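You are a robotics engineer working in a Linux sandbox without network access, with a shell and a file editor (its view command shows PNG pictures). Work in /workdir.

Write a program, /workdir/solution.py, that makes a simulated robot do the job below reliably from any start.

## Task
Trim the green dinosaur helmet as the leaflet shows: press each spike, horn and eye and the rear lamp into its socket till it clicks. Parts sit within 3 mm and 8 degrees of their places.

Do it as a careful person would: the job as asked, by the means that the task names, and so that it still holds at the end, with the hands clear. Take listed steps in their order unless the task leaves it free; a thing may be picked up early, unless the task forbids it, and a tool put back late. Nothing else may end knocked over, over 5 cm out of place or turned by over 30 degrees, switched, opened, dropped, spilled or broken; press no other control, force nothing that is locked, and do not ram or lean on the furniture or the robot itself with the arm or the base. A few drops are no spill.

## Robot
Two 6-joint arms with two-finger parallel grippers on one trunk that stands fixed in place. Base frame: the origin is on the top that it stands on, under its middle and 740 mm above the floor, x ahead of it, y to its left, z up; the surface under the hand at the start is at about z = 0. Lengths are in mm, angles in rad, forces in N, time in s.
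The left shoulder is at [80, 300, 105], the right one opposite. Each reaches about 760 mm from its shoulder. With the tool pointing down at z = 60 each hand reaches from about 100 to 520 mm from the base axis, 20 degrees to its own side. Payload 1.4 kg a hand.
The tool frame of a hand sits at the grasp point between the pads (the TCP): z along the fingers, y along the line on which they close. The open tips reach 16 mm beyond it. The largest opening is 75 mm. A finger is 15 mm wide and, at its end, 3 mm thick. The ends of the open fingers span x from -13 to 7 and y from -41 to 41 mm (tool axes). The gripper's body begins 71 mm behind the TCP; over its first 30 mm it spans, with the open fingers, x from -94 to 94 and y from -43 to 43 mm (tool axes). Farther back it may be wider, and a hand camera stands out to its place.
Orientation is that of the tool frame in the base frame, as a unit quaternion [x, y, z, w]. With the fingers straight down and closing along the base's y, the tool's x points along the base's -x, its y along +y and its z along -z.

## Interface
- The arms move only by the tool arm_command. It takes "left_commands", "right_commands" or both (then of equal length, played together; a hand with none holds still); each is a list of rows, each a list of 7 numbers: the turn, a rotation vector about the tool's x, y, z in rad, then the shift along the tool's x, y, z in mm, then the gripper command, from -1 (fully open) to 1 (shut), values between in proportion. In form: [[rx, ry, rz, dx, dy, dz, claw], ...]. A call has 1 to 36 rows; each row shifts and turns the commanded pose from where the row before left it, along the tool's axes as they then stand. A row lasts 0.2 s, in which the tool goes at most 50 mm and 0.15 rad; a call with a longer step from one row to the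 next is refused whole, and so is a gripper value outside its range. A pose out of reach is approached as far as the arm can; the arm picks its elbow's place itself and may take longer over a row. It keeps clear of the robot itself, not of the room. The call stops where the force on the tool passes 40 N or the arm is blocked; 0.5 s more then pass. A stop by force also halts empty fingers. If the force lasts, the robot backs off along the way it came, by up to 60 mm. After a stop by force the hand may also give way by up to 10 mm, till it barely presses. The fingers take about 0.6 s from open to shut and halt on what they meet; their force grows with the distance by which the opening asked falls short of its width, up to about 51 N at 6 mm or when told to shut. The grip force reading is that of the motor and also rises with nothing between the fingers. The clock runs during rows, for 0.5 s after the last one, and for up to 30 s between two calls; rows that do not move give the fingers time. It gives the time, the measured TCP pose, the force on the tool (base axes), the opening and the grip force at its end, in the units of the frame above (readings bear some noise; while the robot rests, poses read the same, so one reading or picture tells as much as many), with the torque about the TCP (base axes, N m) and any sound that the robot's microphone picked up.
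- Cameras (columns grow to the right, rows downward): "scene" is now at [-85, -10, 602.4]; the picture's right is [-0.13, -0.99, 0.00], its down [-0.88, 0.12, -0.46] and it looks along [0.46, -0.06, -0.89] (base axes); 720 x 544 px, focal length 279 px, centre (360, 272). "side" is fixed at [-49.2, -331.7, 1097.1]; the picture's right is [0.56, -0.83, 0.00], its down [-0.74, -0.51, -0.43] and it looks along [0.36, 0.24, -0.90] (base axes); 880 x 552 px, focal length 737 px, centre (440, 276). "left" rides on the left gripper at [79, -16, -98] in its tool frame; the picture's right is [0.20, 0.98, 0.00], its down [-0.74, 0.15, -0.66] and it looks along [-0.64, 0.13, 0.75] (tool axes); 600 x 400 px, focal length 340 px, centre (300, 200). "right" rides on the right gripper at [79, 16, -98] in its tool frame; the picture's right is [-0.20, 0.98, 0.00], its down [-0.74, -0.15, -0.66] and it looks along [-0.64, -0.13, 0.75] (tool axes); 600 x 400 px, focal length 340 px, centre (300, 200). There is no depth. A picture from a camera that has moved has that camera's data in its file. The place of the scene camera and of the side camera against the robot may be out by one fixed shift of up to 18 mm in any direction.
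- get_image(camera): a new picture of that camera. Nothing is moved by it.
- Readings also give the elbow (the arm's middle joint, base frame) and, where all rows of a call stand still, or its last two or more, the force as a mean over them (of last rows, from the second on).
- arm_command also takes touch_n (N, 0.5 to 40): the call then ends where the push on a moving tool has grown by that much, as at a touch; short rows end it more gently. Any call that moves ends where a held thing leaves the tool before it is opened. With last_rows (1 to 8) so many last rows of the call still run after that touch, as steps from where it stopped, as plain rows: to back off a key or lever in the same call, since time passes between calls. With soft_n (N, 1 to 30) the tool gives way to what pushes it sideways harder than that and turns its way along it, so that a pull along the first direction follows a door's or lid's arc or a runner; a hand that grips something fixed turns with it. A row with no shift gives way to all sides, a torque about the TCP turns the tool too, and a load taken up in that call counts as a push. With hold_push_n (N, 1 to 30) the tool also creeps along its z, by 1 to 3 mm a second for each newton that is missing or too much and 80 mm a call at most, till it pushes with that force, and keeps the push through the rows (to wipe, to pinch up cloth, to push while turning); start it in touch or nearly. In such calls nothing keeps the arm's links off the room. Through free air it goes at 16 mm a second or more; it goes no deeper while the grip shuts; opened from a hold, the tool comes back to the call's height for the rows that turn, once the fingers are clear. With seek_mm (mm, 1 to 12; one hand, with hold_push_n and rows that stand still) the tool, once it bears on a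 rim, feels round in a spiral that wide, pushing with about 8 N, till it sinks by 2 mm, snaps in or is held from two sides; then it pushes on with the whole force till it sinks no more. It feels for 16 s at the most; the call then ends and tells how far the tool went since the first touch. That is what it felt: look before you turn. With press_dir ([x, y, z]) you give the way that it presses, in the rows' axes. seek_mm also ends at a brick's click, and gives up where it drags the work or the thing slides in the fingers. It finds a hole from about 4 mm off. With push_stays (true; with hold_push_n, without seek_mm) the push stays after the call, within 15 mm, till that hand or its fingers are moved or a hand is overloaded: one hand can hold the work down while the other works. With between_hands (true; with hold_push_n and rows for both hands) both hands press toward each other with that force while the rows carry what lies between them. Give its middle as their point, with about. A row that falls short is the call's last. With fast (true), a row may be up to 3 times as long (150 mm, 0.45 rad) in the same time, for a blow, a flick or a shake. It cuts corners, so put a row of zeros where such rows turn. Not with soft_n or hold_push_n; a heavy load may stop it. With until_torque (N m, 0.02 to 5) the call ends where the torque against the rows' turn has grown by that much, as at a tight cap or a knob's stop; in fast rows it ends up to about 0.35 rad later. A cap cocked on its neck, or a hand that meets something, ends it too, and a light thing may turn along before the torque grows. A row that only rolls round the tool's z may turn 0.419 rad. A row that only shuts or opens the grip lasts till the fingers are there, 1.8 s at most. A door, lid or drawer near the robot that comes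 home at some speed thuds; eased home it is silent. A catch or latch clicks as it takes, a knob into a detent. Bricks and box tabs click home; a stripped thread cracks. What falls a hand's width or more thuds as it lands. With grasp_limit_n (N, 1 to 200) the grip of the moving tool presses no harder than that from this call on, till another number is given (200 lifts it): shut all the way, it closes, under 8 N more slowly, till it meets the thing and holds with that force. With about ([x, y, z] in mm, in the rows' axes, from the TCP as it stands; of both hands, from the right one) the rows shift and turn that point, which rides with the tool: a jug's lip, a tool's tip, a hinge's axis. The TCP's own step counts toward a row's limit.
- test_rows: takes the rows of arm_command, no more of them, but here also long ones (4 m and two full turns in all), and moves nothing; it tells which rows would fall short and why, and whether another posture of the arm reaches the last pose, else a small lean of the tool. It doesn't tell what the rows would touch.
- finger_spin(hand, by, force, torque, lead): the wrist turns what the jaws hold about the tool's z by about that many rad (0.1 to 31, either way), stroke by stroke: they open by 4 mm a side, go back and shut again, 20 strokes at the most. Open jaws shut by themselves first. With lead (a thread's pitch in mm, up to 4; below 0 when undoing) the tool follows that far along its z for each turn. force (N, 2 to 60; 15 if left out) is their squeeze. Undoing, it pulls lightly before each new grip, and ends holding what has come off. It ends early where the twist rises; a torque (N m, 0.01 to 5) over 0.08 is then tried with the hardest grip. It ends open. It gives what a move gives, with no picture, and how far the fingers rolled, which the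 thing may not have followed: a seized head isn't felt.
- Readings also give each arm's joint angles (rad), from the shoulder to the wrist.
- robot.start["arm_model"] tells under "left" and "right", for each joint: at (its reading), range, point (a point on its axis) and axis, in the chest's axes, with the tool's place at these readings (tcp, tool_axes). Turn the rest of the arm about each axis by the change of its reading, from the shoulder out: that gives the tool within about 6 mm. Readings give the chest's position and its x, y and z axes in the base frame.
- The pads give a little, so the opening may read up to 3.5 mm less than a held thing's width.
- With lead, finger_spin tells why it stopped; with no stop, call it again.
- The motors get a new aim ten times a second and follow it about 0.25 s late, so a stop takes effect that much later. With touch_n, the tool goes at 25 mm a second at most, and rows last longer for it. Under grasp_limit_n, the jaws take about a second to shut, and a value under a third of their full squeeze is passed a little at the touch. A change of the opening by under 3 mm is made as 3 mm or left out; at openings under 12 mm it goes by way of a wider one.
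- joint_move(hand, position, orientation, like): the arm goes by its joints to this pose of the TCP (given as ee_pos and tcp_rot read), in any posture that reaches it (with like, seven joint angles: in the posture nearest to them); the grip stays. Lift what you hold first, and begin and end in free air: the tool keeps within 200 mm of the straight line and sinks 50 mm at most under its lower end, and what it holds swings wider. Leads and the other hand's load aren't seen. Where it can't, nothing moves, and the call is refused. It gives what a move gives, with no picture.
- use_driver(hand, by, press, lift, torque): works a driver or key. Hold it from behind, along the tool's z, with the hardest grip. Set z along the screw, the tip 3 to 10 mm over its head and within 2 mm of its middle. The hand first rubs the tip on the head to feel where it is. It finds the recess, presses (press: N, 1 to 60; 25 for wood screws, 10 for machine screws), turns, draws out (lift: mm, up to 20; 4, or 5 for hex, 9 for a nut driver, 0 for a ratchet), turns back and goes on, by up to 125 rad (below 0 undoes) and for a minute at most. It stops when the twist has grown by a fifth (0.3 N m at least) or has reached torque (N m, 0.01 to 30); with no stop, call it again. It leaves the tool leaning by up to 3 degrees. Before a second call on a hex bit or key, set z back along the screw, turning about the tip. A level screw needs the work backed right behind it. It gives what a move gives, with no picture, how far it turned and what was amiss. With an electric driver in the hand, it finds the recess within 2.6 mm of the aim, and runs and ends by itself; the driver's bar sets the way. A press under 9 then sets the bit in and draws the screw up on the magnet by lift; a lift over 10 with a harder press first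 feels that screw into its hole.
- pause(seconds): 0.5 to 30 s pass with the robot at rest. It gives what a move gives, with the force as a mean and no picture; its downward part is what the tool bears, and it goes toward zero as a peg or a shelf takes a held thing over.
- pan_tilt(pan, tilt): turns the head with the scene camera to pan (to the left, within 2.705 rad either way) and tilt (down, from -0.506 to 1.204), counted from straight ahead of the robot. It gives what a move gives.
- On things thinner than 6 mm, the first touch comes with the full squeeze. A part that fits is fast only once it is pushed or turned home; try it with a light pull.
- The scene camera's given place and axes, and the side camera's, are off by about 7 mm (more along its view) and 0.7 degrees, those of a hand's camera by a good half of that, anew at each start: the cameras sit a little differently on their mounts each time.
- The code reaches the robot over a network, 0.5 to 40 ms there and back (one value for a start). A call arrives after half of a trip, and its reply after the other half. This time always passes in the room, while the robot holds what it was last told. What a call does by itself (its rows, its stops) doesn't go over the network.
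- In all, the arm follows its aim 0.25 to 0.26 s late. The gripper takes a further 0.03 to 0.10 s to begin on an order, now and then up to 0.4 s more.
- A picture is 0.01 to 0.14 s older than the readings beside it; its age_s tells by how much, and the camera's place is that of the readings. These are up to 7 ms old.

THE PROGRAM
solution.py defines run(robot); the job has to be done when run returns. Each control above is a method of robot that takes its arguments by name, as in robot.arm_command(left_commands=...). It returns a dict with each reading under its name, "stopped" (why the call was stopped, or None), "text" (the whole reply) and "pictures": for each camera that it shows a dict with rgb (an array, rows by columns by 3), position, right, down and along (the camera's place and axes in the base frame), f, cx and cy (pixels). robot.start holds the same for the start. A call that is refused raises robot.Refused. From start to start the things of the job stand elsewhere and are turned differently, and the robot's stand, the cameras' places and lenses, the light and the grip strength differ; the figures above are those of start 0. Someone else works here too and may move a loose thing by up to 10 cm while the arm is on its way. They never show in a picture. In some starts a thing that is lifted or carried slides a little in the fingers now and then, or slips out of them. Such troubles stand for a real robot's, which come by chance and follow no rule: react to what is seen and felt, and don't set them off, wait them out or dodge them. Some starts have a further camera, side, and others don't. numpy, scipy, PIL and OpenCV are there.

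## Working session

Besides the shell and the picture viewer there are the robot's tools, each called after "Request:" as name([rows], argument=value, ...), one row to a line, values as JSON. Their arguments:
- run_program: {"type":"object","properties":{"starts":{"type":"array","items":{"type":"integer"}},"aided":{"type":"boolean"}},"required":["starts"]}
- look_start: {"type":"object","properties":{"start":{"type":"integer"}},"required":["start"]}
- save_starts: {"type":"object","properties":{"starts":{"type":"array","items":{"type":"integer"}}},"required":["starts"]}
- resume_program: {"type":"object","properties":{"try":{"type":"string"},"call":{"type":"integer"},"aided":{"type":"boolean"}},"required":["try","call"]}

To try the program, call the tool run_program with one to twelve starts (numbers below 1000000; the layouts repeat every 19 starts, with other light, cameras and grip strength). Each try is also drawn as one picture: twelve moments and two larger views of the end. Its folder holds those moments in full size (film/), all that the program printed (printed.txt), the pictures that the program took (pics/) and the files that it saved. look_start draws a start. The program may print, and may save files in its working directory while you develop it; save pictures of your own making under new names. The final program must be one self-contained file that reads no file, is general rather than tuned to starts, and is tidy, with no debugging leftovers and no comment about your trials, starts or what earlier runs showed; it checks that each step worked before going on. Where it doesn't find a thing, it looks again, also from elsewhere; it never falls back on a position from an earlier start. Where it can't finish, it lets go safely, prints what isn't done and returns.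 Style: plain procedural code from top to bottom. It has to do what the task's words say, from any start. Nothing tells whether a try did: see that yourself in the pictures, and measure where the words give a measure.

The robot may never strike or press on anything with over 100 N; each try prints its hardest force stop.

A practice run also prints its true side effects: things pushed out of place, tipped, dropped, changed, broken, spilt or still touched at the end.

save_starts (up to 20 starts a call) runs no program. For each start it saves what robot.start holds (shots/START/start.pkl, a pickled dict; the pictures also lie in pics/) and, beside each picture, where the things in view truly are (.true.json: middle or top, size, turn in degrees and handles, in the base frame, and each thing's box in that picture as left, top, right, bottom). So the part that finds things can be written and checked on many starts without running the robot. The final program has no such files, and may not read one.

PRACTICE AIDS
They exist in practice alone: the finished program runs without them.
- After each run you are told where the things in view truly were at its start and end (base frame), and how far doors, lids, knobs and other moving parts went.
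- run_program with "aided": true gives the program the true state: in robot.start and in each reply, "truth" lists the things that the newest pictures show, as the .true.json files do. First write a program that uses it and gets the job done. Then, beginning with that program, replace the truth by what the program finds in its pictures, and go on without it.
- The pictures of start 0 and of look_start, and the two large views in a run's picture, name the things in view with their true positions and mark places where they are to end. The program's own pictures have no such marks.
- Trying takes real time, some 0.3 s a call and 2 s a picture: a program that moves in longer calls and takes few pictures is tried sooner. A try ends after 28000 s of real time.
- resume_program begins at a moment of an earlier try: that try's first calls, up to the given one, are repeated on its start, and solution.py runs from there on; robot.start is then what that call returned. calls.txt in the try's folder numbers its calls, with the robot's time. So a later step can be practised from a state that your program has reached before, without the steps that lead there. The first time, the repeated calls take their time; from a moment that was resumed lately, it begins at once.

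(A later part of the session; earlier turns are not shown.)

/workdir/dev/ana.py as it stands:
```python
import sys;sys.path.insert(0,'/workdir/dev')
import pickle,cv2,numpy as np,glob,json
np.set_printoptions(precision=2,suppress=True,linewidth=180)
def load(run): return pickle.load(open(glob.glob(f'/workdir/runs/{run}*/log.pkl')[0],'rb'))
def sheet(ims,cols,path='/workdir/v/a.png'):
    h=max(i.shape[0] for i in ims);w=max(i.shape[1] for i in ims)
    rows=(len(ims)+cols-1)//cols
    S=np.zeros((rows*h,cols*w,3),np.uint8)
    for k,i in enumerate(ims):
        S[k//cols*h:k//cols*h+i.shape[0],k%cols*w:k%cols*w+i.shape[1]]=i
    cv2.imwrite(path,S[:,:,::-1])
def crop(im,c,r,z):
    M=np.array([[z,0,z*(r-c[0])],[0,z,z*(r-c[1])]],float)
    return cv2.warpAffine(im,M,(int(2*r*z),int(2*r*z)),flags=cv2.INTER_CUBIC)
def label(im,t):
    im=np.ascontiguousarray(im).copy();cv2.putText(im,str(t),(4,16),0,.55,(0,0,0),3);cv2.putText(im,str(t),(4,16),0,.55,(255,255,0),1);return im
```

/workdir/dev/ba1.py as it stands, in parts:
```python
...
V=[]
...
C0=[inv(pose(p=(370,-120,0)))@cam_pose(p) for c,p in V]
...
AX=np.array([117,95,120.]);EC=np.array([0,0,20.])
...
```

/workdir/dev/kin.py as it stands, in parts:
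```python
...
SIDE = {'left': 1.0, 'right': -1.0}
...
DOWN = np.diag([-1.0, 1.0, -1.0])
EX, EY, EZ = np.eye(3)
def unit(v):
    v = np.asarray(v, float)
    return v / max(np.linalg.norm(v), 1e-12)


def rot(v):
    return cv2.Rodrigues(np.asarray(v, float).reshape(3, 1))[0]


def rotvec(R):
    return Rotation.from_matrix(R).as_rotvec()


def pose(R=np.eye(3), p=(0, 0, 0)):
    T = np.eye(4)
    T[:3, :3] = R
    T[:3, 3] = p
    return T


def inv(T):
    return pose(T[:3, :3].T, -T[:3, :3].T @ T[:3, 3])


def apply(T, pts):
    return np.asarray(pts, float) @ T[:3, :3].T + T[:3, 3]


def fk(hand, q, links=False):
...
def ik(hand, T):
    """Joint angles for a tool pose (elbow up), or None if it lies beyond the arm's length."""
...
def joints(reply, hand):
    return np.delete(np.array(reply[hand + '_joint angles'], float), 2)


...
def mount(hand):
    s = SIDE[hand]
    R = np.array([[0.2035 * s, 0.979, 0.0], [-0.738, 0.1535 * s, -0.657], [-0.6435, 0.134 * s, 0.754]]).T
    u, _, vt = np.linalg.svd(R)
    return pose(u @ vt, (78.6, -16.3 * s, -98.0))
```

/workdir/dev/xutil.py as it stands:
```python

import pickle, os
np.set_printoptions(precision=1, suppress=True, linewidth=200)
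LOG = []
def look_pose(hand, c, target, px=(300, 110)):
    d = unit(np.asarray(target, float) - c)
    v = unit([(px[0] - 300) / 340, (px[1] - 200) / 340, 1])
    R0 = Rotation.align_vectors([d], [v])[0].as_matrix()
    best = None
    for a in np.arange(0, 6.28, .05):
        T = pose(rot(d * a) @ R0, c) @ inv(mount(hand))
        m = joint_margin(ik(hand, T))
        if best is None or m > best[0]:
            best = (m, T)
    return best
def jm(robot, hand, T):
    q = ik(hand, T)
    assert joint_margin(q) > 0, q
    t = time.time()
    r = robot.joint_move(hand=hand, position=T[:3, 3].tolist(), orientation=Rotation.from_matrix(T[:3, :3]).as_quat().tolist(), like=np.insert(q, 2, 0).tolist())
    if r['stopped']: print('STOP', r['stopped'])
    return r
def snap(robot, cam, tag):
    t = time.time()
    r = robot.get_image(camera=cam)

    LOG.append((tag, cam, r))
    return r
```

View /workdir/v/a.png

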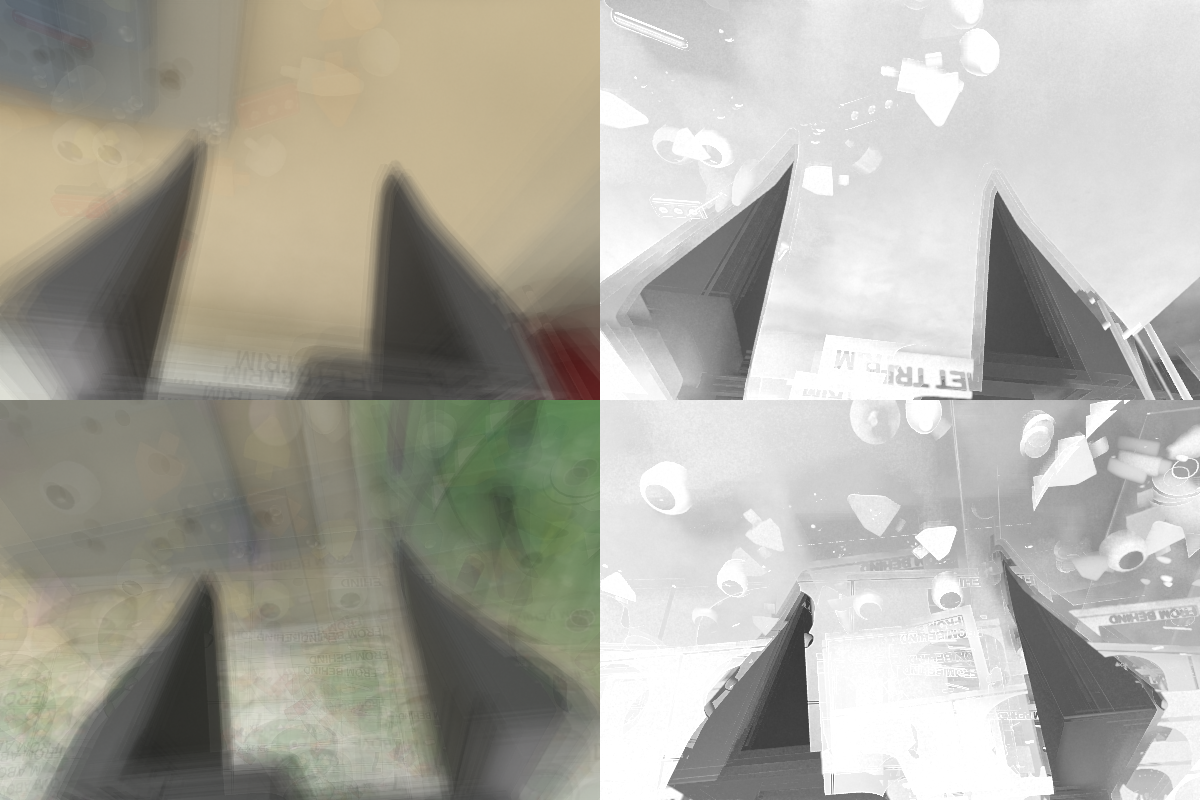

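```bash
cd /workdir/dev; cat > ba3.py <<'E'
from ba1 import *
import scipy.sparse as sp
def sample(ch,u): return cv2.remap(ch,u[...,0].astype(np.float32),u[...,1].astype(np.float32),cv2.INTER_LINEAR,borderMode=cv2.BORDER_REPLICATE)
def fmask(hand):
    m=np.zeros((400,600),np.uint8);M=inv(mount(hand))
    for s in (-1,1):
        pts=np.array([(7,0,18),(-4,0,18),(7,4,18),(7,10,-16),(7,25,-54),(7,25,-64),(7,0,-64),(-94,0,-62),(-47,0,-33)])+(0,37.5,0)
        q=apply(M,pts*(1,s,1));u=q[:,:2]/q[:,2:]*339.8+(299.5,199.5)
        cv2.fillConvexPoly(m,cv2.convexHull(u.astype(np.int32)),1)
    m[340:]=1
    return cv2.dilate(m,np.ones((29,29)))
FM={h:fmask(h) for h in SIDE}
def search(ch,u,n,R,minstr):
    t=np.arange(-R-1,R+1.01,.5);tg=n[:,::-1]*(1,-1)
    pr=sum(sample(ch,u[:,None]+t[None,:,None]*n[:,None]+k*tg[:,None]) for k in (-1,0,1))/3
    d=(pr[:,:-2]-pr[:,2:]);t=t[1:-1]
    k=(d*np.exp(-(t/R)**2/2))[:,1:-1].argmax(1)+1;i=np.arange(len(u))
    a,b,c=d[i,k-1],d[i,k],d[i,k+1]
    off=t[k]+.5*np.clip((a-c)/(2*(a-2*b+c)-1e-6),-1,1)
    return off,(b>minstr)&(b>=a)&(b>=c)
def pr2(C,P,f=339.8):
    q=apply(inv(C),P);return q[...,:2]/q[...,2:]*f+(299.5,199.5)
P0,Cs=pickle.load(open('ba2.pkl','rb'))
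names={};x0=[];sig=[]
def par(n,v,s):
    v=np.atleast_1d(v).astype(float);names[n]=slice(len(x0),len(x0)+len(v));x0.extend(v);sig.extend(np.broadcast_to(s,v.shape))
par('ell',[116,94,118,20],[5,5,10,10])
for j in range(7):
    n=unit((P0[j]-EC)/AX**2);par(f's{j}',[P0[j][0],P0[j][2],np.arctan2(n[0],n[2])],[5,5,.1])
for j in (7,9):
    n=unit((P0[j]-EC)/AX**2);par(f's{j}',[*P0[j],n[0]/n[2],n[1]/n[2]],[5,5,5,.2,.2])
par('slot',[6.8,3.3,3.9,12],1);par('f',[339.8,339.8],[10,10]);par('c',[0,0],.001)
par('plate',[140,115,12],[10,10,3])
x0=np.array(x0);sig=np.array(sig)
def sockets(x):
    S=[]
    for j in range(7):
        a=x[names[f's{j}']];S.append(pose(rot(EY*a[2]),(a[0],0,a[1])))
    for j in (7,9):
        a=x[names[f's{j}']]
        for s in (1,-1):
            n=unit([a[3],a[4]*s,1]);ex=unit(np.cross(EY,n));S.append(pose(np.array([ex,np.cross(n,ex),n]).T,a[:3]*(1,s,1)))
    return S
def model(x,eye):
    """points, outward directions, kind, facing"""
    P=[];N=[];Kd=[];Fa=[]
    a,b,r,rb=x[names['slot']]
    for j,S in enumerate(sockets(x)):
        if j<7:
            p=[(t*a,s*b,0) for s in(-1,1) for t in(-.7,-.25,.25,.7)]+[(s*a,t*b,0) for s in(-1,1) for t in(-.4,0,.4)]
            n=[(0,s,0) for s in(-1,1) for t in range(4)]+[(s,0,0) for s in(-1,1) for t in range(3)]
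        else:
            t=np.arange(12)*np.pi/6;n=np.c_[np.cos(t),np.sin(t),0*t];p=n*r
        P.append(apply(S,p));N.append(-np.array(n)@S[:3,:3].T);Kd+=[0]*len(p);Fa.append(np.tile(S[:3,2],(len(p),1)))
    e=x[names['ell']];ax=e[:3];c=np.array([0,0,e[3]])
    o=(eye-c)/ax;d=np.linalg.norm(o);w=o/d;u=unit(np.cross(w,(.01,.02,1)));v=np.cross(w,u);t=np.arange(120)*np.pi/60
    q=w/d+np.sqrt(1-1/d/d)*(np.cos(t)[:,None]*u+np.sin(t)[:,None]*v);n=q/ax;n/=np.linalg.norm(n,axis=1)[:,None]
    P.append(q*ax+c);N.append(n);Kd+=[1]*120;Fa.append(n)
    a,b,z=x[names['plate']];t=np.linspace(-.92,.92,16)
    for s in(-1,1):
        P+=[np.c_[s*a+0*t,t*b,z+0*t],np.c_[t*a,s*b+0*t,z+0*t]];N+=[np.tile((s,0,0),(16,1)),np.tile((0,s,0),(16,1))];Kd+=[2]*32;Fa+=N[-2:]
    return np.vstack(P),np.vstack(N),np.array(Kd),np.vstack(Fa)
CH=[]
for c,p in V:
    f=cv2.GaussianBlur(p['rgb'].astype(np.float32),(0,0),.6)
    CH.append((f[...,1]-.5*(f[...,0]+f[...,2]),f[...,1]-f[...,0],f[...,2]-f[...,0]))
def upd(C,x): return C@pose(rot(x[:3]),x[3:6])
def normals(C,P,N,Kd,Fa,f):
    u=pr2(C,P,f);T=np.cross(N,np.where((Kd==1)[:,None],C[:3,3]-P,np.where((Kd==2)[:,None],EZ,Fa)));T/=np.linalg.norm(T,axis=1)[:,None]
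    t=pr2(C,P+.1*T,f)-u;n=t[:,::-1]*(1,-1);n/=np.linalg.norm(n,axis=1)[:,None]
    return u,n*np.sign(((pr2(C,P+.1*N,f)-u)*n).sum(1))[:,None]
def hidden(eye,P,e):
    c=np.array([0,0,e[3]]);o=(eye-c)/(e[:3]+6);d=(P-eye)/(e[:3]+6);t=np.clip(-(d@o)/(d*d).sum(1),0,1);return ((o+t[:,None]*d)**2).sum(1)<1
if __name__=='__main__':
  x=x0.copy();nx=len(x)
  for it,R in enumerate((12,10,8,8,6,6,5,4,4,3,3,2,2,2)):
    H=np.zeros((nx+6*len(Cs),)*2);g=np.zeros(len(H));st=[]
    for k,C in enumerate(Cs):
        fi=int(V[k][0]=='right');f=x[names['f']][fi];eye=C[:3,3]
        P,N,Kd,Fa=model(x,eye);u,n=normals(C,P,N,Kd,Fa,f);d=eye-P;d/=np.linalg.norm(d,axis=1)[:,None];fc=(d*Fa).sum(1)
        ok=np.where(Kd==0,fc>.35,np.where(Kd==1,P[:,2]>45,(fc<0)&~hidden(eye,P,x[names['ell']])))&(u>4).all(1)&(u<(595,395)).all(1)
        ui=np.clip(u,0,(599,399)).astype(int);ok&=FM[V[k][0]][ui[:,1],ui[:,0]]==0
        off=np.zeros(len(P))
        for kd,ms in ((0,4),(1,4),(2,2.5)):
            o,good=search(CH[k][kd],u,n,min(R,5) if kd==0 else R*(1,1,1.5)[kd],ms);off[Kd==kd]=o[Kd==kd];ok[Kd==kd]&=good[Kd==kd]
        J=np.zeros((len(P),len(H)))
        for i in range(nx):
            y=x.copy();y[i]+=1e-4;J[:,i]=((pr2(C,model(y,eye)[0],y[names['f']][fi])-u)*n).sum(1)/1e-4
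        for i in range(6):
            J[:,nx+6*k+i]=((pr2(upd(C,np.eye(6)[i]*1e-5),P,f)-u)*n).sum(1)/1e-5
        s=np.array([.4,1,1])[Kd]*max(1,R/3);w=ok/s**2/(1+(off/s/1.5)**2)
        H+=J.T@(J*w[:,None]);g+=J.T@(w*off)
        sl=slice(nx+6*k,nx+6*k+6);W=np.array([1/.06**2]*3+[1/10**2]*3);D=inv(C)@C0[k]
        H[sl,sl]+=np.diag(W);g[sl]+=W*np.r_[rotvec(D[:3,:3]),D[:3,3]]
        st.append([(int((ok&(Kd==kd)).sum()),round(float(np.median(abs(off[ok&(Kd==kd)]))),2) if (ok&(Kd==kd)).any() else 0) for kd in range(3)])
    H[:nx,:nx]+=np.diag(1/sig**2);g[:nx]+=(x0-x)/sig**2
    d=np.linalg.solve(H,g);x+=d[:nx];Cs=[upd(C,y) for C,y in zip(Cs,d[nx:].reshape(-1,6))]
  for n,s in names.items(): print(n,x[s],np.sqrt(np.diag(np.linalg.inv(H))[s]))
  for k,C in enumerate(Cs): print(k,V[k][0],st[k],C[:3,3]-C0[k][:3,3],np.degrees(rotvec(C[:3,:3]@C0[k][:3,:3].T)))
  pickle.dump((x,Cs),open('ba3.pkl','wb'))
  ims=[]
  for k in (1,4,11,14,21,26):
    im=cv2.resize(V[k][1]['rgb'],None,fx=1,fy=1);P,N,Kd,Fa=model(x,Cs[k][:3,3])
    for u in pr2(Cs[k],P,x[names['f']][int(V[k][0]=='right')]): cv2.circle(im,tuple((u*16).astype(int)),10,(255,0,0),-1,cv2.LINE_AA,4)
    ims.append(im)
  sheet(ims,3)
E
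time python3 ba3.py
```

```text
ell [116.78  94.79 112.88  26.93] [0.87 0.71 1.12 1.61]
s0 [-81.32 109.86  -0.75] [0.59 1.15 0.01]
s1 [-55.67 127.61  -0.48] [0.41 1.11 0.  ]
s2 [-26.03 138.2   -0.21] [0.23 1.1  0.01]
s3 [  5.54 140.88   0.04] [0.14 1.1  0.01]
s4 [ 36.73 135.44   0.3 ] [0.3  1.1  0.01]
s5 [ 65.26 122.27   0.57] [0.48 1.13 0.01]
s6 [91.75 99.3   0.87] [0.67 1.2  0.01]
s7 [-35.35  46.75 120.87  -0.35   0.69] [0.28 0.33 1.13 0.01 0.01]
s9 [-84.21  41.53  90.33  -1.26   0.91] [0.61 0.3  1.2  0.02 0.02]
slot [ 6.37  3.07  4.13 12.  ] [0.05 0.02 0.03 1.  ]
f [340.5  339.84] [0.86 0.93]
c [0. 0.] [0. 0.]
plate [137.76 118.1   13.91] [1.02 0.88 1.55]
0 right [(88, 0.07), (39, 0.16), (24, 0.15)] [-9.22 -2.    6.74] [ 1.39 -3.27  2.77]
1 right [(80, 0.06), (26, 0.15), (23, 0.32)] [-9.63 -2.48  5.  ] [ 0.81 -3.04  2.77]
2 right [(80, 0.09), (30, 0.2), (10, 0.11)] [-12.73  -1.83   5.48] [-0.1  -4.99  1.58]
3 right [(76, 0.07), (49, 0.14), (18, 0.13)] [-10.13  -4.45   8.47] [ 1.67 -4.33  1.96]
4 left [(58, 0.05), (14, 0.2), (8, 0.15)] [  4.95   0.04 -13.48] [ 1.47  0.69 -1.41]
5 left [(37, 0.09), (25, 0.16), (14, 0.16)] [  3.05   0.16 -13.05] [ 1.19  0.9  -1.22]
6 left [(0, 0), (2, 0.07), (0, 0)] [ 1.53 -0.73 -2.69] [ 0.29 -1.58  0.59]
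7 left [(77, 0.08), (25, 0.22), (16, 0.21)] [12.93  0.18  8.09] [-0.16 -2.37 -1.23]
8 right [(88, 0.05), (41, 0.24), (23, 0.11)] [-9.79 -2.11  8.06] [ 1.52 -3.52  2.71]
9 right [(52, 0.06), (31, 0.17), (12, 0.12)] [-7.41  1.66  5.92] [ 2.06 -1.16  3.1 ]
10 right [(65, 0.06), (29, 0.24), (15, 0.2)] [-7.91  1.44  3.5 ] [ 1.18 -1.09  3.19]
11 right [(79, 0.08), (26, 0.15), (23, 0.13)] [-10.07  -2.09   4.29] [ 0.78 -2.95  2.87]
12 right [(85, 0.05), (22, 0.15), (21, 0.1)] [-11.7   -3.78   4.49] [ 0.7  -4.13  2.1 ]
13 right [(87, 0.08), (28, 0.14), (17, 0.16)] [-11.    -4.46   6.73] [ 0.97 -4.56  1.6 ]
14 right [(75, 0.07), (29, 0.2), (19, 0.13)] [-8.57 -3.75  9.48] [ 1.52 -4.66  1.96]
15 right [(77, 0.08), (17, 0.22), (3, 0.12)] [-9.69 -1.88  2.25] [ 0.01 -2.34  3.04]
16 right [(69, 0.08), (28, 0.1), (8, 0.14)] [-10.77  -4.71   0.66] [ 0.21 -4.23  2.2 ]
17 right [(49, 0.08), (21, 0.21), (7, 0.16)] [-1.97  1.52 -0.35] [ 0.2  -0.89  3.02]
18 right [(51, 0.08), (24, 0.11), (6, 0.06)] [-0.52  0.89 -1.35] [ 1.18 -1.89  2.68]
19 right [(47, 0.1), (15, 0.22), (9, 0.23)] [-9.83 -3.82  9.56] [ 1.13 -5.84  0.95]
20 right [(67, 0.08), (23, 0.16), (6, 0.18)] [-9.38 -0.6   0.02] [-0.36 -1.1   3.18]
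21 right [(52, 0.11), (15, 0.19), (0, 0)] [-5.47 -3.78 -2.58] [ 0.01 -3.8   2.35]
22 right [(20, 0.07), (23, 0.25), (10, 0.08)] [-0.38 -0.55  0.79] [ 0.01 -2.47  2.91]
23 right [(10, 0.1), (20, 0.2), (6, 0.54)] [ 1.58 -0.66  5.  ] [ 0.13 -4.01  2.05]
24 left [(46, 0.15), (20, 0.31), (9, 0.53)] [  2.86   5.43 -11.41] [ 1.69  0.9  -2.03]
25 left [(87, 0.08), (26, 0.12), (15, 0.06)] [  0.99   0.68 -18.16] [ 1.81  1.46 -1.57]
26 left [(52, 0.06), (19, 0.18), (21, 0.12)] [  6.56   3.2  -13.7 ] [ 1.64  1.31 -1.07]
27 left [(56, 0.05), (16, 0.23), (20, 0.16)] [  8.47   5.28 -13.7 ] [ 2.4   1.21 -1.28]
28 left [(55, 0.09), (25, 0.22), (15, 0.17)] [  6.28   5.2  -21.34] [ 3.79  1.68 -1.85]
29 left [(17, 0.09), (11, 0.49), (2, 0.3)] [ 7.96 14.18 18.23] [ 3.96  1.31 -4.83]
30 left [(42, 0.07), (26, 0.15), (3, 0.01)] [ 5.97 -5.49 -7.51] [ 3.65  1.26 -1.67]
31 left [(64, 0.06), (19, 0.14), (11, 0.13)] [ 8.46 -8.21 -6.53] [ 4.96  0.77 -1.89]
32 left [(51, 0.06), (27, 0.14), (12, 0.15)] [ 10.46   7.3  -14.11] [ 3.28  1.06 -1.37]
33 left [(63, 0.07), (25, 0.16), (6, 0.19)] [  7.69  10.14 -15.88] [ 4.04  0.91 -1.81]
34 left [(2, 0.79), (14, 0.16), (8, 0.17)] [ 1.52 -3.23 -2.65] [ 2.29  0.78 -2.31]
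35 left [(10, 0.11), (16, 0.38), (6, 0.23)] [ 5.29 -3.34 -2.06] [ 3.51  1.12 -1.39]
36 left [(21, 0.06), (20, 0.21), (5, 0.19)] [10.73 -2.48 -1.97] [ 4.76  0.53 -1.86]
37 left [(34, 0.07), (16, 0.3), (0, 0)] [ 10.98   9.12 -10.09] [ 4.    0.86 -1.78]
38 left [(65, 0.07), (30, 0.21), (8, 0.12)] [  9.63  14.47 -14.6 ] [ 4.99  0.44 -1.73]
real	0m21.774s
user	0m42.414s
sys	0m0.160s
```

View /workdir/v/a.png

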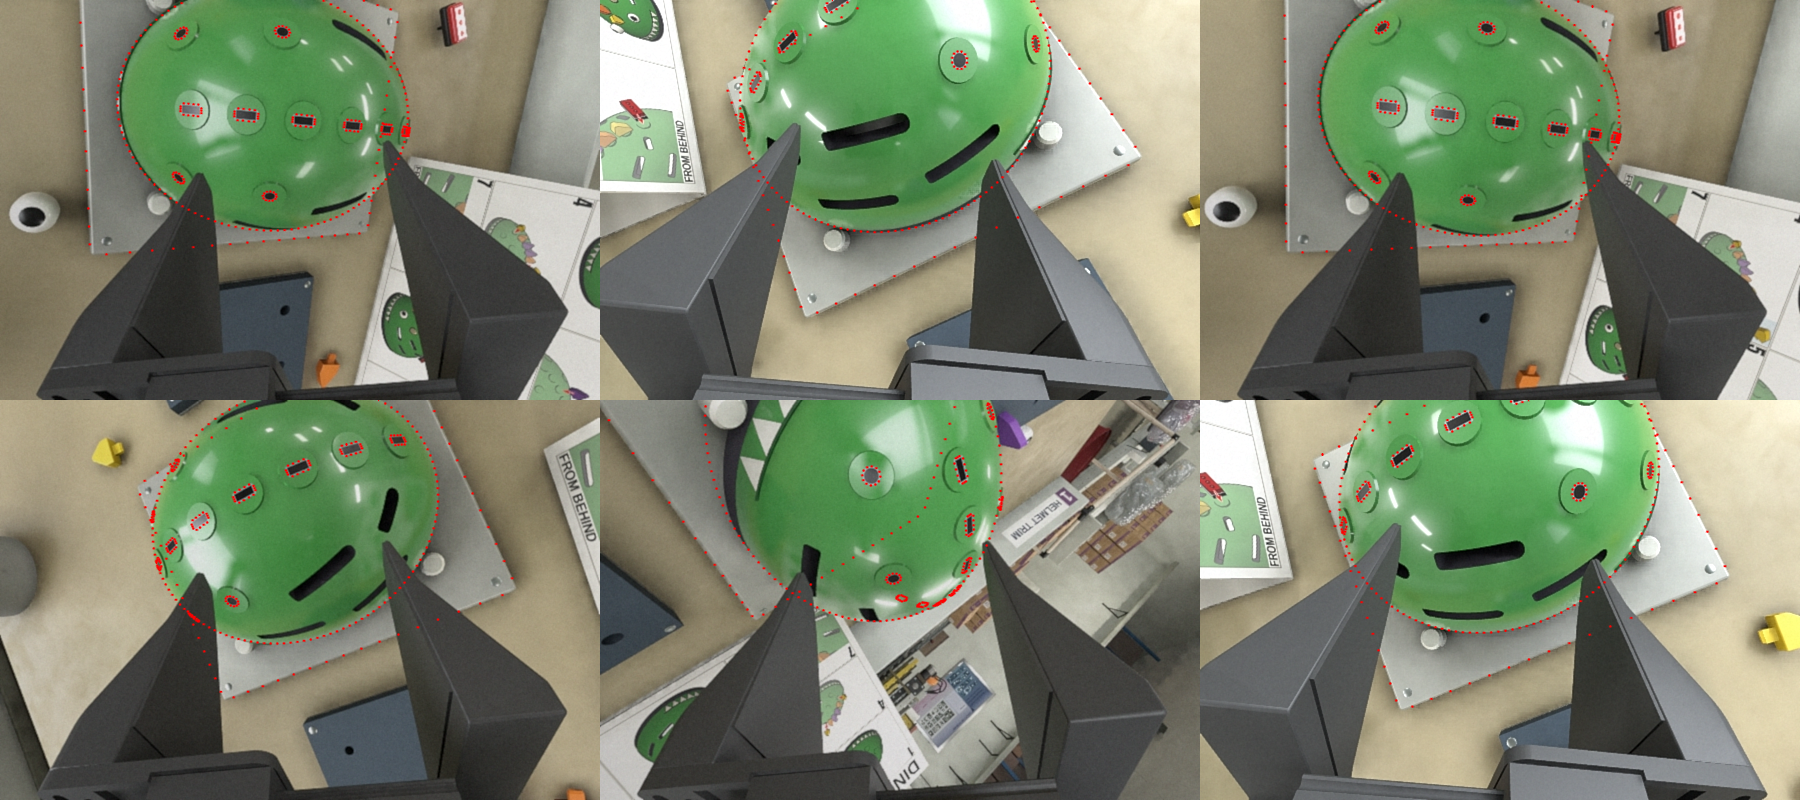

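```bash
cd /workdir/dev; cat > unw.py <<'E'
from ba3 import *
x,Cs=pickle.load(open('ba3.pkl','rb'))
e=x[names['ell']];ax=e[:3];c=np.array([0,0,e[3]])
az,el=np.meshgrid(np.radians(np.arange(0,180,.125)),np.radians(np.arange(70,-8,-.125)))
acc=np.zeros(az.shape+(3,));W=np.zeros(az.shape)
good=[k for k in range(len(Cs)) if k not in (6,29,34,35,36,23,22,24)]
for s in (1,-1):
  q=np.stack([np.cos(el)*np.cos(az),s*np.cos(el)*np.sin(az),np.sin(el)],-1);P=q*ax+c;n=q/ax;n/=np.linalg.norm(n,axis=2)[...,None]
  for k in good:
    u=pr2(Cs[k],P);d=Cs[k][:3,3]-P;d/=np.linalg.norm(d,axis=2)[...,None];w=np.clip((d*n).sum(2),0,1)**6
    w*=(u>2).all(2)&(u<(597,397)).all(2);ui=np.clip(u,0,(599,399)).astype(int);w*=FM[V[k][0]][ui[...,1],ui[...,0]]==0
    acc+=sample(V[k][1]['rgb'],u)*w[...,None];W+=w
T=(acc/(W[...,None]+1e-12)).astype(np.uint8)
m=((T[...,1].astype(int)-T[...,0]<22)&(T[...,1]<70)&(W>1e-9)).astype(np.uint8)
n,lab,st,ce=cv2.connectedComponentsWithStats(m)
from scipy.optimize import least_squares
out=[]
for k in range(1,n):
    if st[k,4]>4000 and ce[k,1]<480:
        cs=cv2.findContours((lab==k).astype(np.uint8),0,1)[0][0][:,0]
        a=np.radians(cs[:,0]*.125);l=np.radians(70-cs[:,1]*.125)
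        P=np.c_[np.cos(l)*np.cos(a),np.cos(l)*np.sin(a),np.sin(l)]*ax+c
        m0=P.mean(0);vt=np.linalg.svd(P-m0)[2]
        def res(y):
            R=rot(y[:3])@vt.T;p=(P-m0)@R-(y[3],y[4],0);d=abs(p[:,:2])-(y[5]-y[7],y[6]-y[7])
            return np.r_[np.linalg.norm(np.maximum(d,0),axis=1)+np.minimum(d.max(1),0)-y[7],y[:2]*100]
        s=least_squares(res,[0,0,0,0,0,20,4,3]);R=rot(s.x[:3])@vt.T
        print(m0+R@(s.x[3],s.x[4],0),R[:,0].round(3).tolist(),R[:,2].round(3).tolist(),s.x[5:],np.std(s.fun),np.degrees([a.min(),a.max(),l.min(),l.max()]))
for a in range(0,180,10): cv2.putText(T,str(a),(a*8,12),0,.4,(255,255,0));cv2.line(T,(a*8,0),(a*8,20),(255,255,0))
for l in range(-5,70,5): cv2.putText(T,str(l),(12,(70-l)*8),0,.4,(255,255,0));cv2.line(T,(0,(70-l)*8),(10,(70-l)*8),(255,255,0))
sheet([T],1)
# arm error model
def err_model(hand,q,y):
    T,Lk=fk(hand,q,True)
    # gravity levers about the joints
    s=SIDE[hand];az=-s*q[0];rad=np.array([np.cos(az),np.sin(az),0]);ay=np.cross(EZ,rad)
    sh,el_,be,wr=Lk;com=apply(T,(-40,0,-100))
    ms=[(1.3,(sh+el_)/2),(.35,el_),(1.0,(el_+be)/2),(.45,be),(.4,wr),(.7,com)]
    tau=lambda p,a,k:sum(m*9.81e-3*np.cross(c-p,-EZ)@a for m,c in ms[k:])
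    a5=unit(np.cross(T[:3,2],wr-be+1e-9)) 
    a5=s*(rot(EZ*az)@rot(EY*(q[1]+q[2]+q[3]-np.pi)))[:,0]
    t=np.array([0,tau(sh,ay,0),tau(el_,ay,2),tau(be,ay,4),tau(wr,a5,5),tau(wr,-s*T[:3,2],5)])
    return fk(hand,q+y[:6]+y[12:18]*t+y[18:24]*np.tanh(t/.05))@mount(hand)@pose(rot(y[6:9]),y[9:12])
for hand in SIDE:
    ks=[k for k in good if V[k][0]==hand]
    Hw=pose(p=(370,-120,0))
    qs=[ik(hand,Hw@C0[k]@inv(mount(hand))) for k in ks]
    for name,pri in (('offs',[.04]*6+[.005]*3+[2.5]*3+[1e-9]*12),('flex',[.04]*6+[.005]*3+[2.5]*3+[.003,.003,.003,.02,.02,.02]+[1e-9]*6),('lash',[.04]*6+[.005]*3+[2.5]*3+[.003,.003,.003,.02,.02,.02]+[.01]*6)):
        def res(y):
            r=[]
            for k,q in zip(ks,qs):
                D=inv(err_model(hand,q,y*pri)@inv(mount(hand)))@Hw@Cs[k]@inv(mount(hand))
                r.append(np.r_[np.degrees(rotvec(D[:3,:3]))*3,D[:3,3]])
            return np.r_[np.ravel(r),y]
        s=least_squares(res,np.zeros(24));y=s.x*pri;r=s.fun[:-24].reshape(-1,6)
        print(hand,name,'off',np.degrees(y[:6]),'mount',np.degrees(y[6:9]),y[9:12],'flex',np.degrees(y[12:18]),'lash',np.degrees(y[18:]),'\n   rms',r[:,:3].std(0)/3,r[:,3:].std(0))
E
python3 unw.py
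```

```text
[ 22.43  54.72 115.29] [-0.966, 0.258, 0.007] [-0.18, -0.652, -0.737] [22.99  4.76  3.62] 0.07638721570116676 [52.5  90.25 48.5  54.75]
[ 70.98  35.75 105.2 ] [0.6, -0.799, -0.015] [-0.59, -0.43, -0.683] [12.17  4.82  3.69] 0.0848571126161068 [22.   41.38 41.38 46.62]
[-20.39  79.11  83.73] [-0.985, -0.171, 0.001] [0.152, -0.882, -0.445] [24.82  4.68  3.58] 0.07749617669578862 [ 87.5  116.25  27.5   33.  ]
[48.98 73.96 76.66] [-0.915, 0.403, 0.005] [-0.371, -0.839, -0.398] [24.96  4.71  3.69] 0.11936263801896063 [47.12 76.   23.62 28.87]
left offs off [-0.93  2.05 -2.13  3.79 -0.3  -3.13] mount [-0.45 -0.14 -0.03] [-0.83 -0.87  7.25] flex [-0. -0.  0.  0.  0.  0.] lash [0. 0. 0. 0. 0. 0.] 
   rms [1.04 0.39 0.57] [1.53 7.1  4.42]
left flex off [-1.07  0.72 -1.81  3.66 -0.55 -3.27] mount [-0.48 -0.09  0.  ] [-0.66 -2.18  8.04] flex [ 0.    0.14 -0.07  0.64  0.56  0.2 ] lash [ 0. -0.  0.  0.  0.  0.] 
   rms [1.   0.45 0.55] [2.12 7.03 4.03]
left lash off [-1.07  0.64 -1.74  3.51 -0.53 -3.23] mount [-0.43 -0.1  -0.  ] [-0.63 -2.26  8.02] flex [-0.    0.14 -0.08  0.65 -0.06  0.07] lash [ 0.    0.04 -0.11  0.21  0.22  0.36] 
   rms [1.01 0.46 0.53] [2.08 7.02 4.02]
right offs off [-0.14 -1.43  2.02 -2.3  -1.7  -2.97] mount [0.07 0.23 0.02] [ 3.15  2.35 -4.8 ] flex [0. 0. 0. 0. 0. 0.] lash [ 0. -0.  0.  0.  0.  0.] 
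   rms [0.42 0.27 0.3 ] [1.03 1.02 1.6 ]
right flex off [-0.2  -1.8   2.52 -2.4  -1.8  -2.98] mount [ 0.07  0.19 -0.01] [ 2.92  1.89 -4.02] flex [ 0.    0.07 -0.12  0.8   0.3  -0.32] lash [0. 0. 0. 0. 0. 0.] 
   rms [0.38 0.27 0.25] [0.99 1.19 1.43]
right lash off [-0.21 -1.72  2.37 -2.51 -1.83 -3.02] mount [ 0.1   0.18 -0.02] [ 2.92  1.89 -4.13] flex [ 0.    0.07 -0.11  0.45 -0.05 -0.1 ] lash [-0.   -0.11  0.15  0.25  0.16 -0.46] 
   rms [0.39 0.26 0.21] [0.99 1.06 1.4 ]
```

View /workdir/v/a.png

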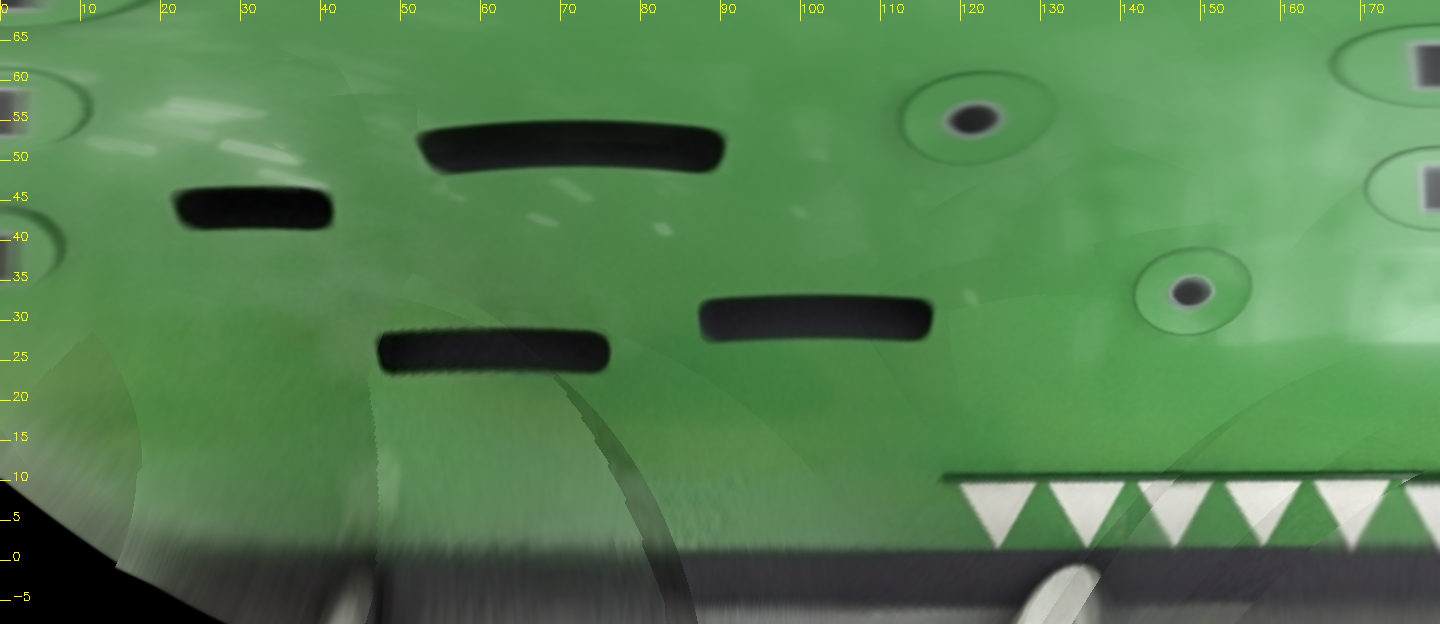

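```bash
cd /workdir/dev && cat > xmove.py <<'E'

OFF = {'right': np.radians([-0.14, -1.43, 2.02, -2.3, -1.7, -2.97]), 'left': np.radians([-0.93, 2.05, -2.13, 3.79, -0.3, -3.13])}
CMD, GRIP, LAST = {}, {'left': -1, 'right': -1}, {}
HW = pose(p=(370, -120, 0))
def sock(j):
    c = [(-81.32, 109.86, -.75), (-55.67, 127.61, -.48), (-26.03, 138.2, -.21), (5.54, 140.88, .04), (36.73, 135.44, .3), (65.26, 122.27, .57), (91.75, 99.3, .87)][j]
    return HW @ pose(rot(EY * c[2]), (c[0], 0, c[1]))
def true(hand, r=None):
    return fk(hand, joints(r or LAST['r'], hand) + OFF[hand])
def note(r):
    LAST['r'] = r
    return r
def jump(robot, hand, T):
    q = ik(hand, T) - OFF[hand]
    CMD[hand] = q
    return note(jm(robot, hand, fk(hand, q)))
def rows_to(hand, q, step=25, n=None):
    A, B = fk(hand, CMD[hand]), fk(hand, q)
    D = inv(A) @ B
    v = rotvec(D[:3, :3])
    n = n or int(max(np.linalg.norm(D[:3, 3]) / step, np.linalg.norm(v) / .1)) + 1
    rows, prev = [], np.eye(4)
    for k in range(1, n + 1):
        cur = pose(rot(v * k / n), D[:3, 3] * k / n); d = inv(prev) @ cur; prev = cur
        rows.append([*rotvec(d[:3, :3]), *d[:3, 3], GRIP[hand]])
    return [[float(a) for a in r] for r in rows]
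def goq(robot, hand, q, step=25, **kw):
    rows = rows_to(hand, q, step); CMD[hand] = q
    return note(robot.arm_command(**{hand + '_commands': rows}, **kw))
def line(robot, hand, T, step=25, **kw):
    return goq(robot, hand, ik(hand, T) - OFF[hand], step, **kw)
def settle(robot, hand, T, n=5, verbose=True):
    goal = ik(hand, T) - OFF[hand]
    d = np.radians([.25, .45, .5, .5, .5, .4])
    for k in range(n):
        q = joints(LAST['r'], hand); e = goal - q; E = inv(T) @ true(hand)
        if verbose: print('  settle', E[:3, 3], 'e', np.degrees(e).round(2).tolist(), 'lag', np.degrees(CMD[hand] - q).round(2).tolist())
        if np.linalg.norm(E[:3, 3]) < .6: break
        lag = CMD[hand] - q
        c = np.where(abs(e) < .0012, CMD[hand], np.where(lag * np.sign(e) > d, CMD[hand] + e, goal + np.sign(e) * d))
        goq(robot, hand, c)
def grip(robot, hand, w, **kw):
    GRIP[hand] = 1 - w / 37.5
    r = note(robot.arm_command(**{hand + '_commands': [[0, 0, 0, 0, 0, 0, GRIP[hand]]]}, **kw))
    print('grip', r[hand + '_grip_width'], r[hand + '_gripper_force'])
    return r
def show(r, hand, tag, ref=None):
    T = true(hand, r)
    if ref is not None: T = inv(ref) @ T
    extra = [l for l in r['text'].split('\n') if not l.startswith(('time', 'left', 'right', 'chest', 'head'))]
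    print(tag, r['time'], T[:3, 3], np.degrees(rotvec(T[:3, :3])) if ref is not None else '', 'F', r[hand + '_contact_force'], r[hand + '_moment'], r[hand + '_grip_width'], extra)
def truth(r, name, near):
    t = min((t for t in r['truth'] if name in t['name']), key=lambda t: np.linalg.norm(np.array(t['centre']) - near))
    print('   truth', t['centre'], t['yaw'], t['tilt'], t['foot_top_z'])
E
cat > exp4.py <<'E'
def run(robot):
    note(robot.start)
    home = {h: pose(rot(EY * -.7) @ DOWN, (330, 330 * SIDE[h], 300)) for h in SIDE}
    jump(robot, 'left', home['left'])
    h = 'right'
    G = pose(rot(EY * -.4) @ DOWN, (0, 0, 24))      # tool in part frame (origin at the base)
    S0 = pose(p=(333, -460, 18))
    jump(robot, h, pose(p=(0, 0, 70)) @ S0 @ G); grip(robot, h, 36)
    line(robot, h, S0 @ G); settle(robot, h, S0 @ G)
    snap(robot, h, 'pre')
    grip(robot, h, 0)
    line(robot, h, pose(p=(0, 0, 60)) @ S0 @ G)
    r = snap(robot, h, 'lifted'); truth(r, 'tall', true(h)[:3, 3]); print(true(h) @ inv(G) @ (0, 0, 15, 1))
    jump(robot, h, home[h])
    S = sock(3)
    jump(robot, h, S @ pose(p=(0, 0, 50)) @ G)
    m, V = look_pose('left', np.array([375., 90, 200]), S[:3, 3] + (0, 0, 10), (300, 170)); print(m)
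    jump(robot, 'left', V)
    line(robot, h, S @ pose(p=(0, 0, 18)) @ G); settle(robot, h, S @ pose(p=(0, 0, 18)) @ G)
    def pics(tag):
        snap(robot, 'left', tag); r = snap(robot, h, tag); truth(r, 'tall', S[:3, 3]); LOG.append(('pose', None, LAST['r']))
    pics('above')
    for z in (15, 12, 9, 6, 3, 0, -3, -6):
        r = line(robot, h, S @ pose(p=(0, 0, z)) @ G); show(r, h, z, S @ G)
    pics('pushed')
    r = note(robot.arm_command(right_commands=[[0, 0, 0, 0, 0, 0, 1]] * 10, hold_push_n=20, seek_mm=4, press_dir=(G[:3, :3].T @ -EZ).tolist())); show(r, h, 'seek', S @ G)
    pics('seek')
    r = grip(robot, h, 30); show(r, h, 'open', S @ G)
    pics('open')
    r = note(robot.arm_command(right_commands=[[0, 0, 0, 0, 0, -15, GRIP[h]]] * 3))
    pics('away')
    pickle.dump(LOG, open('log.pkl', 'wb'))
E
cat kin.py xutil.py xmove.py exp4.py > ../solution.py
```

```text
(no output)
```

Request:
run_program(starts=[0], aided=true)

```text
start 0: the program ran to its end; ended at 39 s after 39 calls; force stops 0; side effects: none; picture: runs/006_start0/film.png
truly, at the start (base frame, mm): small spike middle [209.0, 52.0, 6.0], turned -146.0 degrees; medium spike middle [483.0, -426.0, 6.0], turned -139.0 degrees; tall spike middle [408.0, 80.0, 33.0], turned -90.0 degrees; tall spike middle [333.0, -460.0, 33.0], turned -90.0 degrees; medium spike middle [229.0, 168.0, 6.0], turned -156.0 degrees; small spike middle [349.0, -539.0, 6.0], turned -91.0 degrees; dinosaur horn middle [351.0, 320.0, 25.0], turned -135.0 degrees; dinosaur horn middle [396.0, -596.0, 9.0], turned 42.0 degrees; dinosaur eye middle [460.0, 160.0, 16.0], turned -68.0 degrees; dinosaur eye middle [198.0, -202.0, 16.0], turned 125.0 degrees; rear lamp middle [585.0, 2.0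, 15.0], turned -62.0 degrees; dinosaur helmet middle [370.0, -120.0, 78.0], turned -90.0 degrees; leaflet middle [643.0, -367.0, 133.0], turned -96.0 degrees
truly, at the end (base frame, mm): small spike middle [209.0, 52.0, 6.0], turned -146.0 degrees; medium spike middle [483.0, -426.0, 6.0], turned -139.0 degrees; tall spike middle [408.0, 80.0, 33.0], turned -90.0 degrees; tall spike middle [377.0, -120.0, 158.0], turned -90.0 degrees; medium spike middle [229.0, 168.0, 6.0], turned -156.0 degrees; small spike middle [349.0, -539.0, 6.0], turned -91.0 degrees; dinosaur horn middle [351.0, 320.0, 25.0], turned -135.0 degrees; dinosaur horn middle [396.0, -596.0, 9.0], turned 42.0 degrees; dinosaur eye middle [460.0, 160.0, 16.0], turned -68.0 degrees; dinosaur eye middle [198.0, -202.0, 16.0], turned 125.0 degrees; rear lamp middle [585.0, 2.0, 15.0], turned -62.0 degrees; dinosaur helmet middle [371.0, -120.0, 78.0], turned -90.0 degrees; leaflet middle [643.0, -367.0, 133.0], turned -96.0 degrees
grip 36.0 0.0
  settle [-1.6 -0.9 -3.8] e [-0.12, 0.48, 0.45, -0.59, -0.56, -0.29] lag [-0.12, 0.48, 0.45, -0.59, -0.56, -0.29]
  settle [ 0.  -0.1 -0.5] e [0.11, 0.19, -0.13, 0.1, 0.13, -0.06] lag [-0.14, 0.66, 0.37, -0.49, -0.43, -0.46]
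grip 11.2 50.8
   truth [332.0, -463.0, 88.0] -91.0 1 [62.0, 114.0]
[ 331.8 -458.7   87.1    1. ]
0.933294741614606
  settle [1.4 1.1 3. ] e [0.01, -0.93, 0.55, -0.58, 0.45, 0.27] lag [0.01, -0.93, 0.55, -0.58, 0.45, 0.27]
  settle [ 0.4 -0.6  0.6] e [0.01, -0.12, 0.03, -0.18, -0.13, -0.07] lag [0.01, -1.05, 0.58, -0.75, 0.37, 0.33]
  settle [ 0.5  0.4 -1. ] e [-0.11, 0.39, -0.37, 0.28, 0.05, 0.1] lag [-0.11, -0.66, 0.18, -0.47, -0.45, -0.3]
  settle [ 0.5 -1.1 -0.6] e [0.12, 0.28, -0.26, -0.01, 0.05, -0.07] lag [-0.13, 0.73, -0.76, 0.49, -0.45, 0.33]
  settle [1.3 1.  0.3] e [-0.11, -0.12, 0.03, -0.18, 0.28, 0.1] lag [0.14, 0.6, -0.72, 0.32, -0.22, -0.3]
   truth [379.0, -118.0, 176.0] -91.0 2 [149.0, 202.0]
15 15.6 [ -6.1   0.2 -15.1] [ 0.1  0.1 -0.1] F [1.4, 0.5, 0.7] [0.03, 0.03, 0.0] 11.2 []
12 16.3 [ -3.4  -0.2 -10.2] [ 0.4  0.5 -0. ] F [0.9, 0.5, 0.6] [-0.01, 0.02, -0.01] 11.2 []
9 17.0 [-2.6 -0.4 -7.2] [ 0.5  0.5 -0. ] F [1.9, 1.7, 0.7] [0.01, 0.04, -0.03] 11.2 []
6 17.7 [-1.5 -0.8 -3.7] [ 0.5  0.6 -0.1] F [1.3, 1.7, 1.2] [-0.02, 0.03, -0.01] 11.2 []
3 18.4 [-1.4 -0.7 -2.7] [ 0.4  0.4 -0. ] F [0.7, 1.0, 2.0] [-0.02, 0.02, 0.05] 11.2 []
0 19.1 [-1.3 -1.5 -2.8] [0.2 0.  0.2] F [0.3, 0.3, 4.3] [-0.01, 0.01, -0.02] 11.2 []
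-3 19.9 [-0.6 -0.1 -2.5] [-0.  -0.2  0.1] F [-0.2, -0.1, 4.1] [0.06, 0.03, -0.01] 11.2 []
-6 20.6 [-0.3 -0.7 -2.6] [-0.1 -0.6  0.2] F [-0.4, -0.3, 6.0] [0.01, 0.09, 0.03] 11.2 []
   truth [376.0, -120.0, 158.0] -91.0 2 [132.0, 184.0]
seek 37.3 [-1.1 -1.5 -1.5] [-0.3 -2.   0.2] F [-3.5, -2.2, 8.6] [-0.04, 0.1, 0.02] 11.2 ['the right tool went since the first touch: [0.0, 0.3, -0.1]']
   truth [376.0, -119.0, 158.0] -90.0 1 [132.0, 184.0]
grip 30.3 0.2
open 38.2 [1.8 0.3 9.5] [ 0.1 -0.7  0.4] F [-0.4, -0.3, 3.8] [-0.07, 0.05, -0.01] 30.3 []
   truth [377.0, -120.0, 158.0] -90.0 2 [132.0, 184.0]
   truth [377.0, -120.0, 158.0] -90.0 2 [132.0, 184.0]
```

```bash
cd /workdir; python3 -c "
from dev.ana import *
L=load('006')
ims=[label(crop(r['pictures'][c]['rgb'],(300,150),110,1.7),f'{i} {t} {c}') for i,(t,c,r) in enumerate(L) if c]
sheet(ims,4)
print(L[-7][2]['text'])
"
```

```text
time: 37.3
left_ee_pos: [367.8, -39.5, 192.1]
left_tcp_rot: [0.764, 0.49, -0.073, 0.412]
left_contact_force: [-0.3, 0.9, 0.4]
left_mean force: [-0.16, 0.22, 0.21]
left_moment: [0.02, -0.01, 0.0]
left_grip_width: 75.1
left_gripper_force: 0.1
left_joint angles: [0.819, 0.075, 0.0, 1.719, 0.517, 1.302, -1.061]
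left_elbow: [87.1, 271.2, 368.2]
right_ee_pos: [378.1, -123.1, 167.3]
right_tcp_rot: [0.026, 0.981, -0.012, 0.191]
right_contact_force: [-3.5, -2.2, 8.6]
right_mean force: [-2.03, -1.11, 8.8]
right_moment: [-0.04, 0.1, 0.02]
right_grip_width: 11.2
right_gripper_force: 50.8
right_joint angles: [0.546, 0.213, 0.0, 1.419, 1.194, 1.796, 0.564]
right_elbow: [125.0, -261.2, 363.0]
right hand out of reach, approached as far as the arm can: row 10 (row 10: the arm would meet the robot's body; short by 0.0 mm and 0.0 rad)
right joints allow a turn about the tool's z of: [1.396, -0.175]
the right tool went since the first touch: [0.0, 0.3, -0.1]
chest position: [0.1, -0.1, 105.1]
chest axes: [[1.0, 0.0, 0.0001], [0.0, 1.0, 0.0], [-0.0001, 0.0, 1.0]]
head pan, tilt: [-0.133, 1.093]
```

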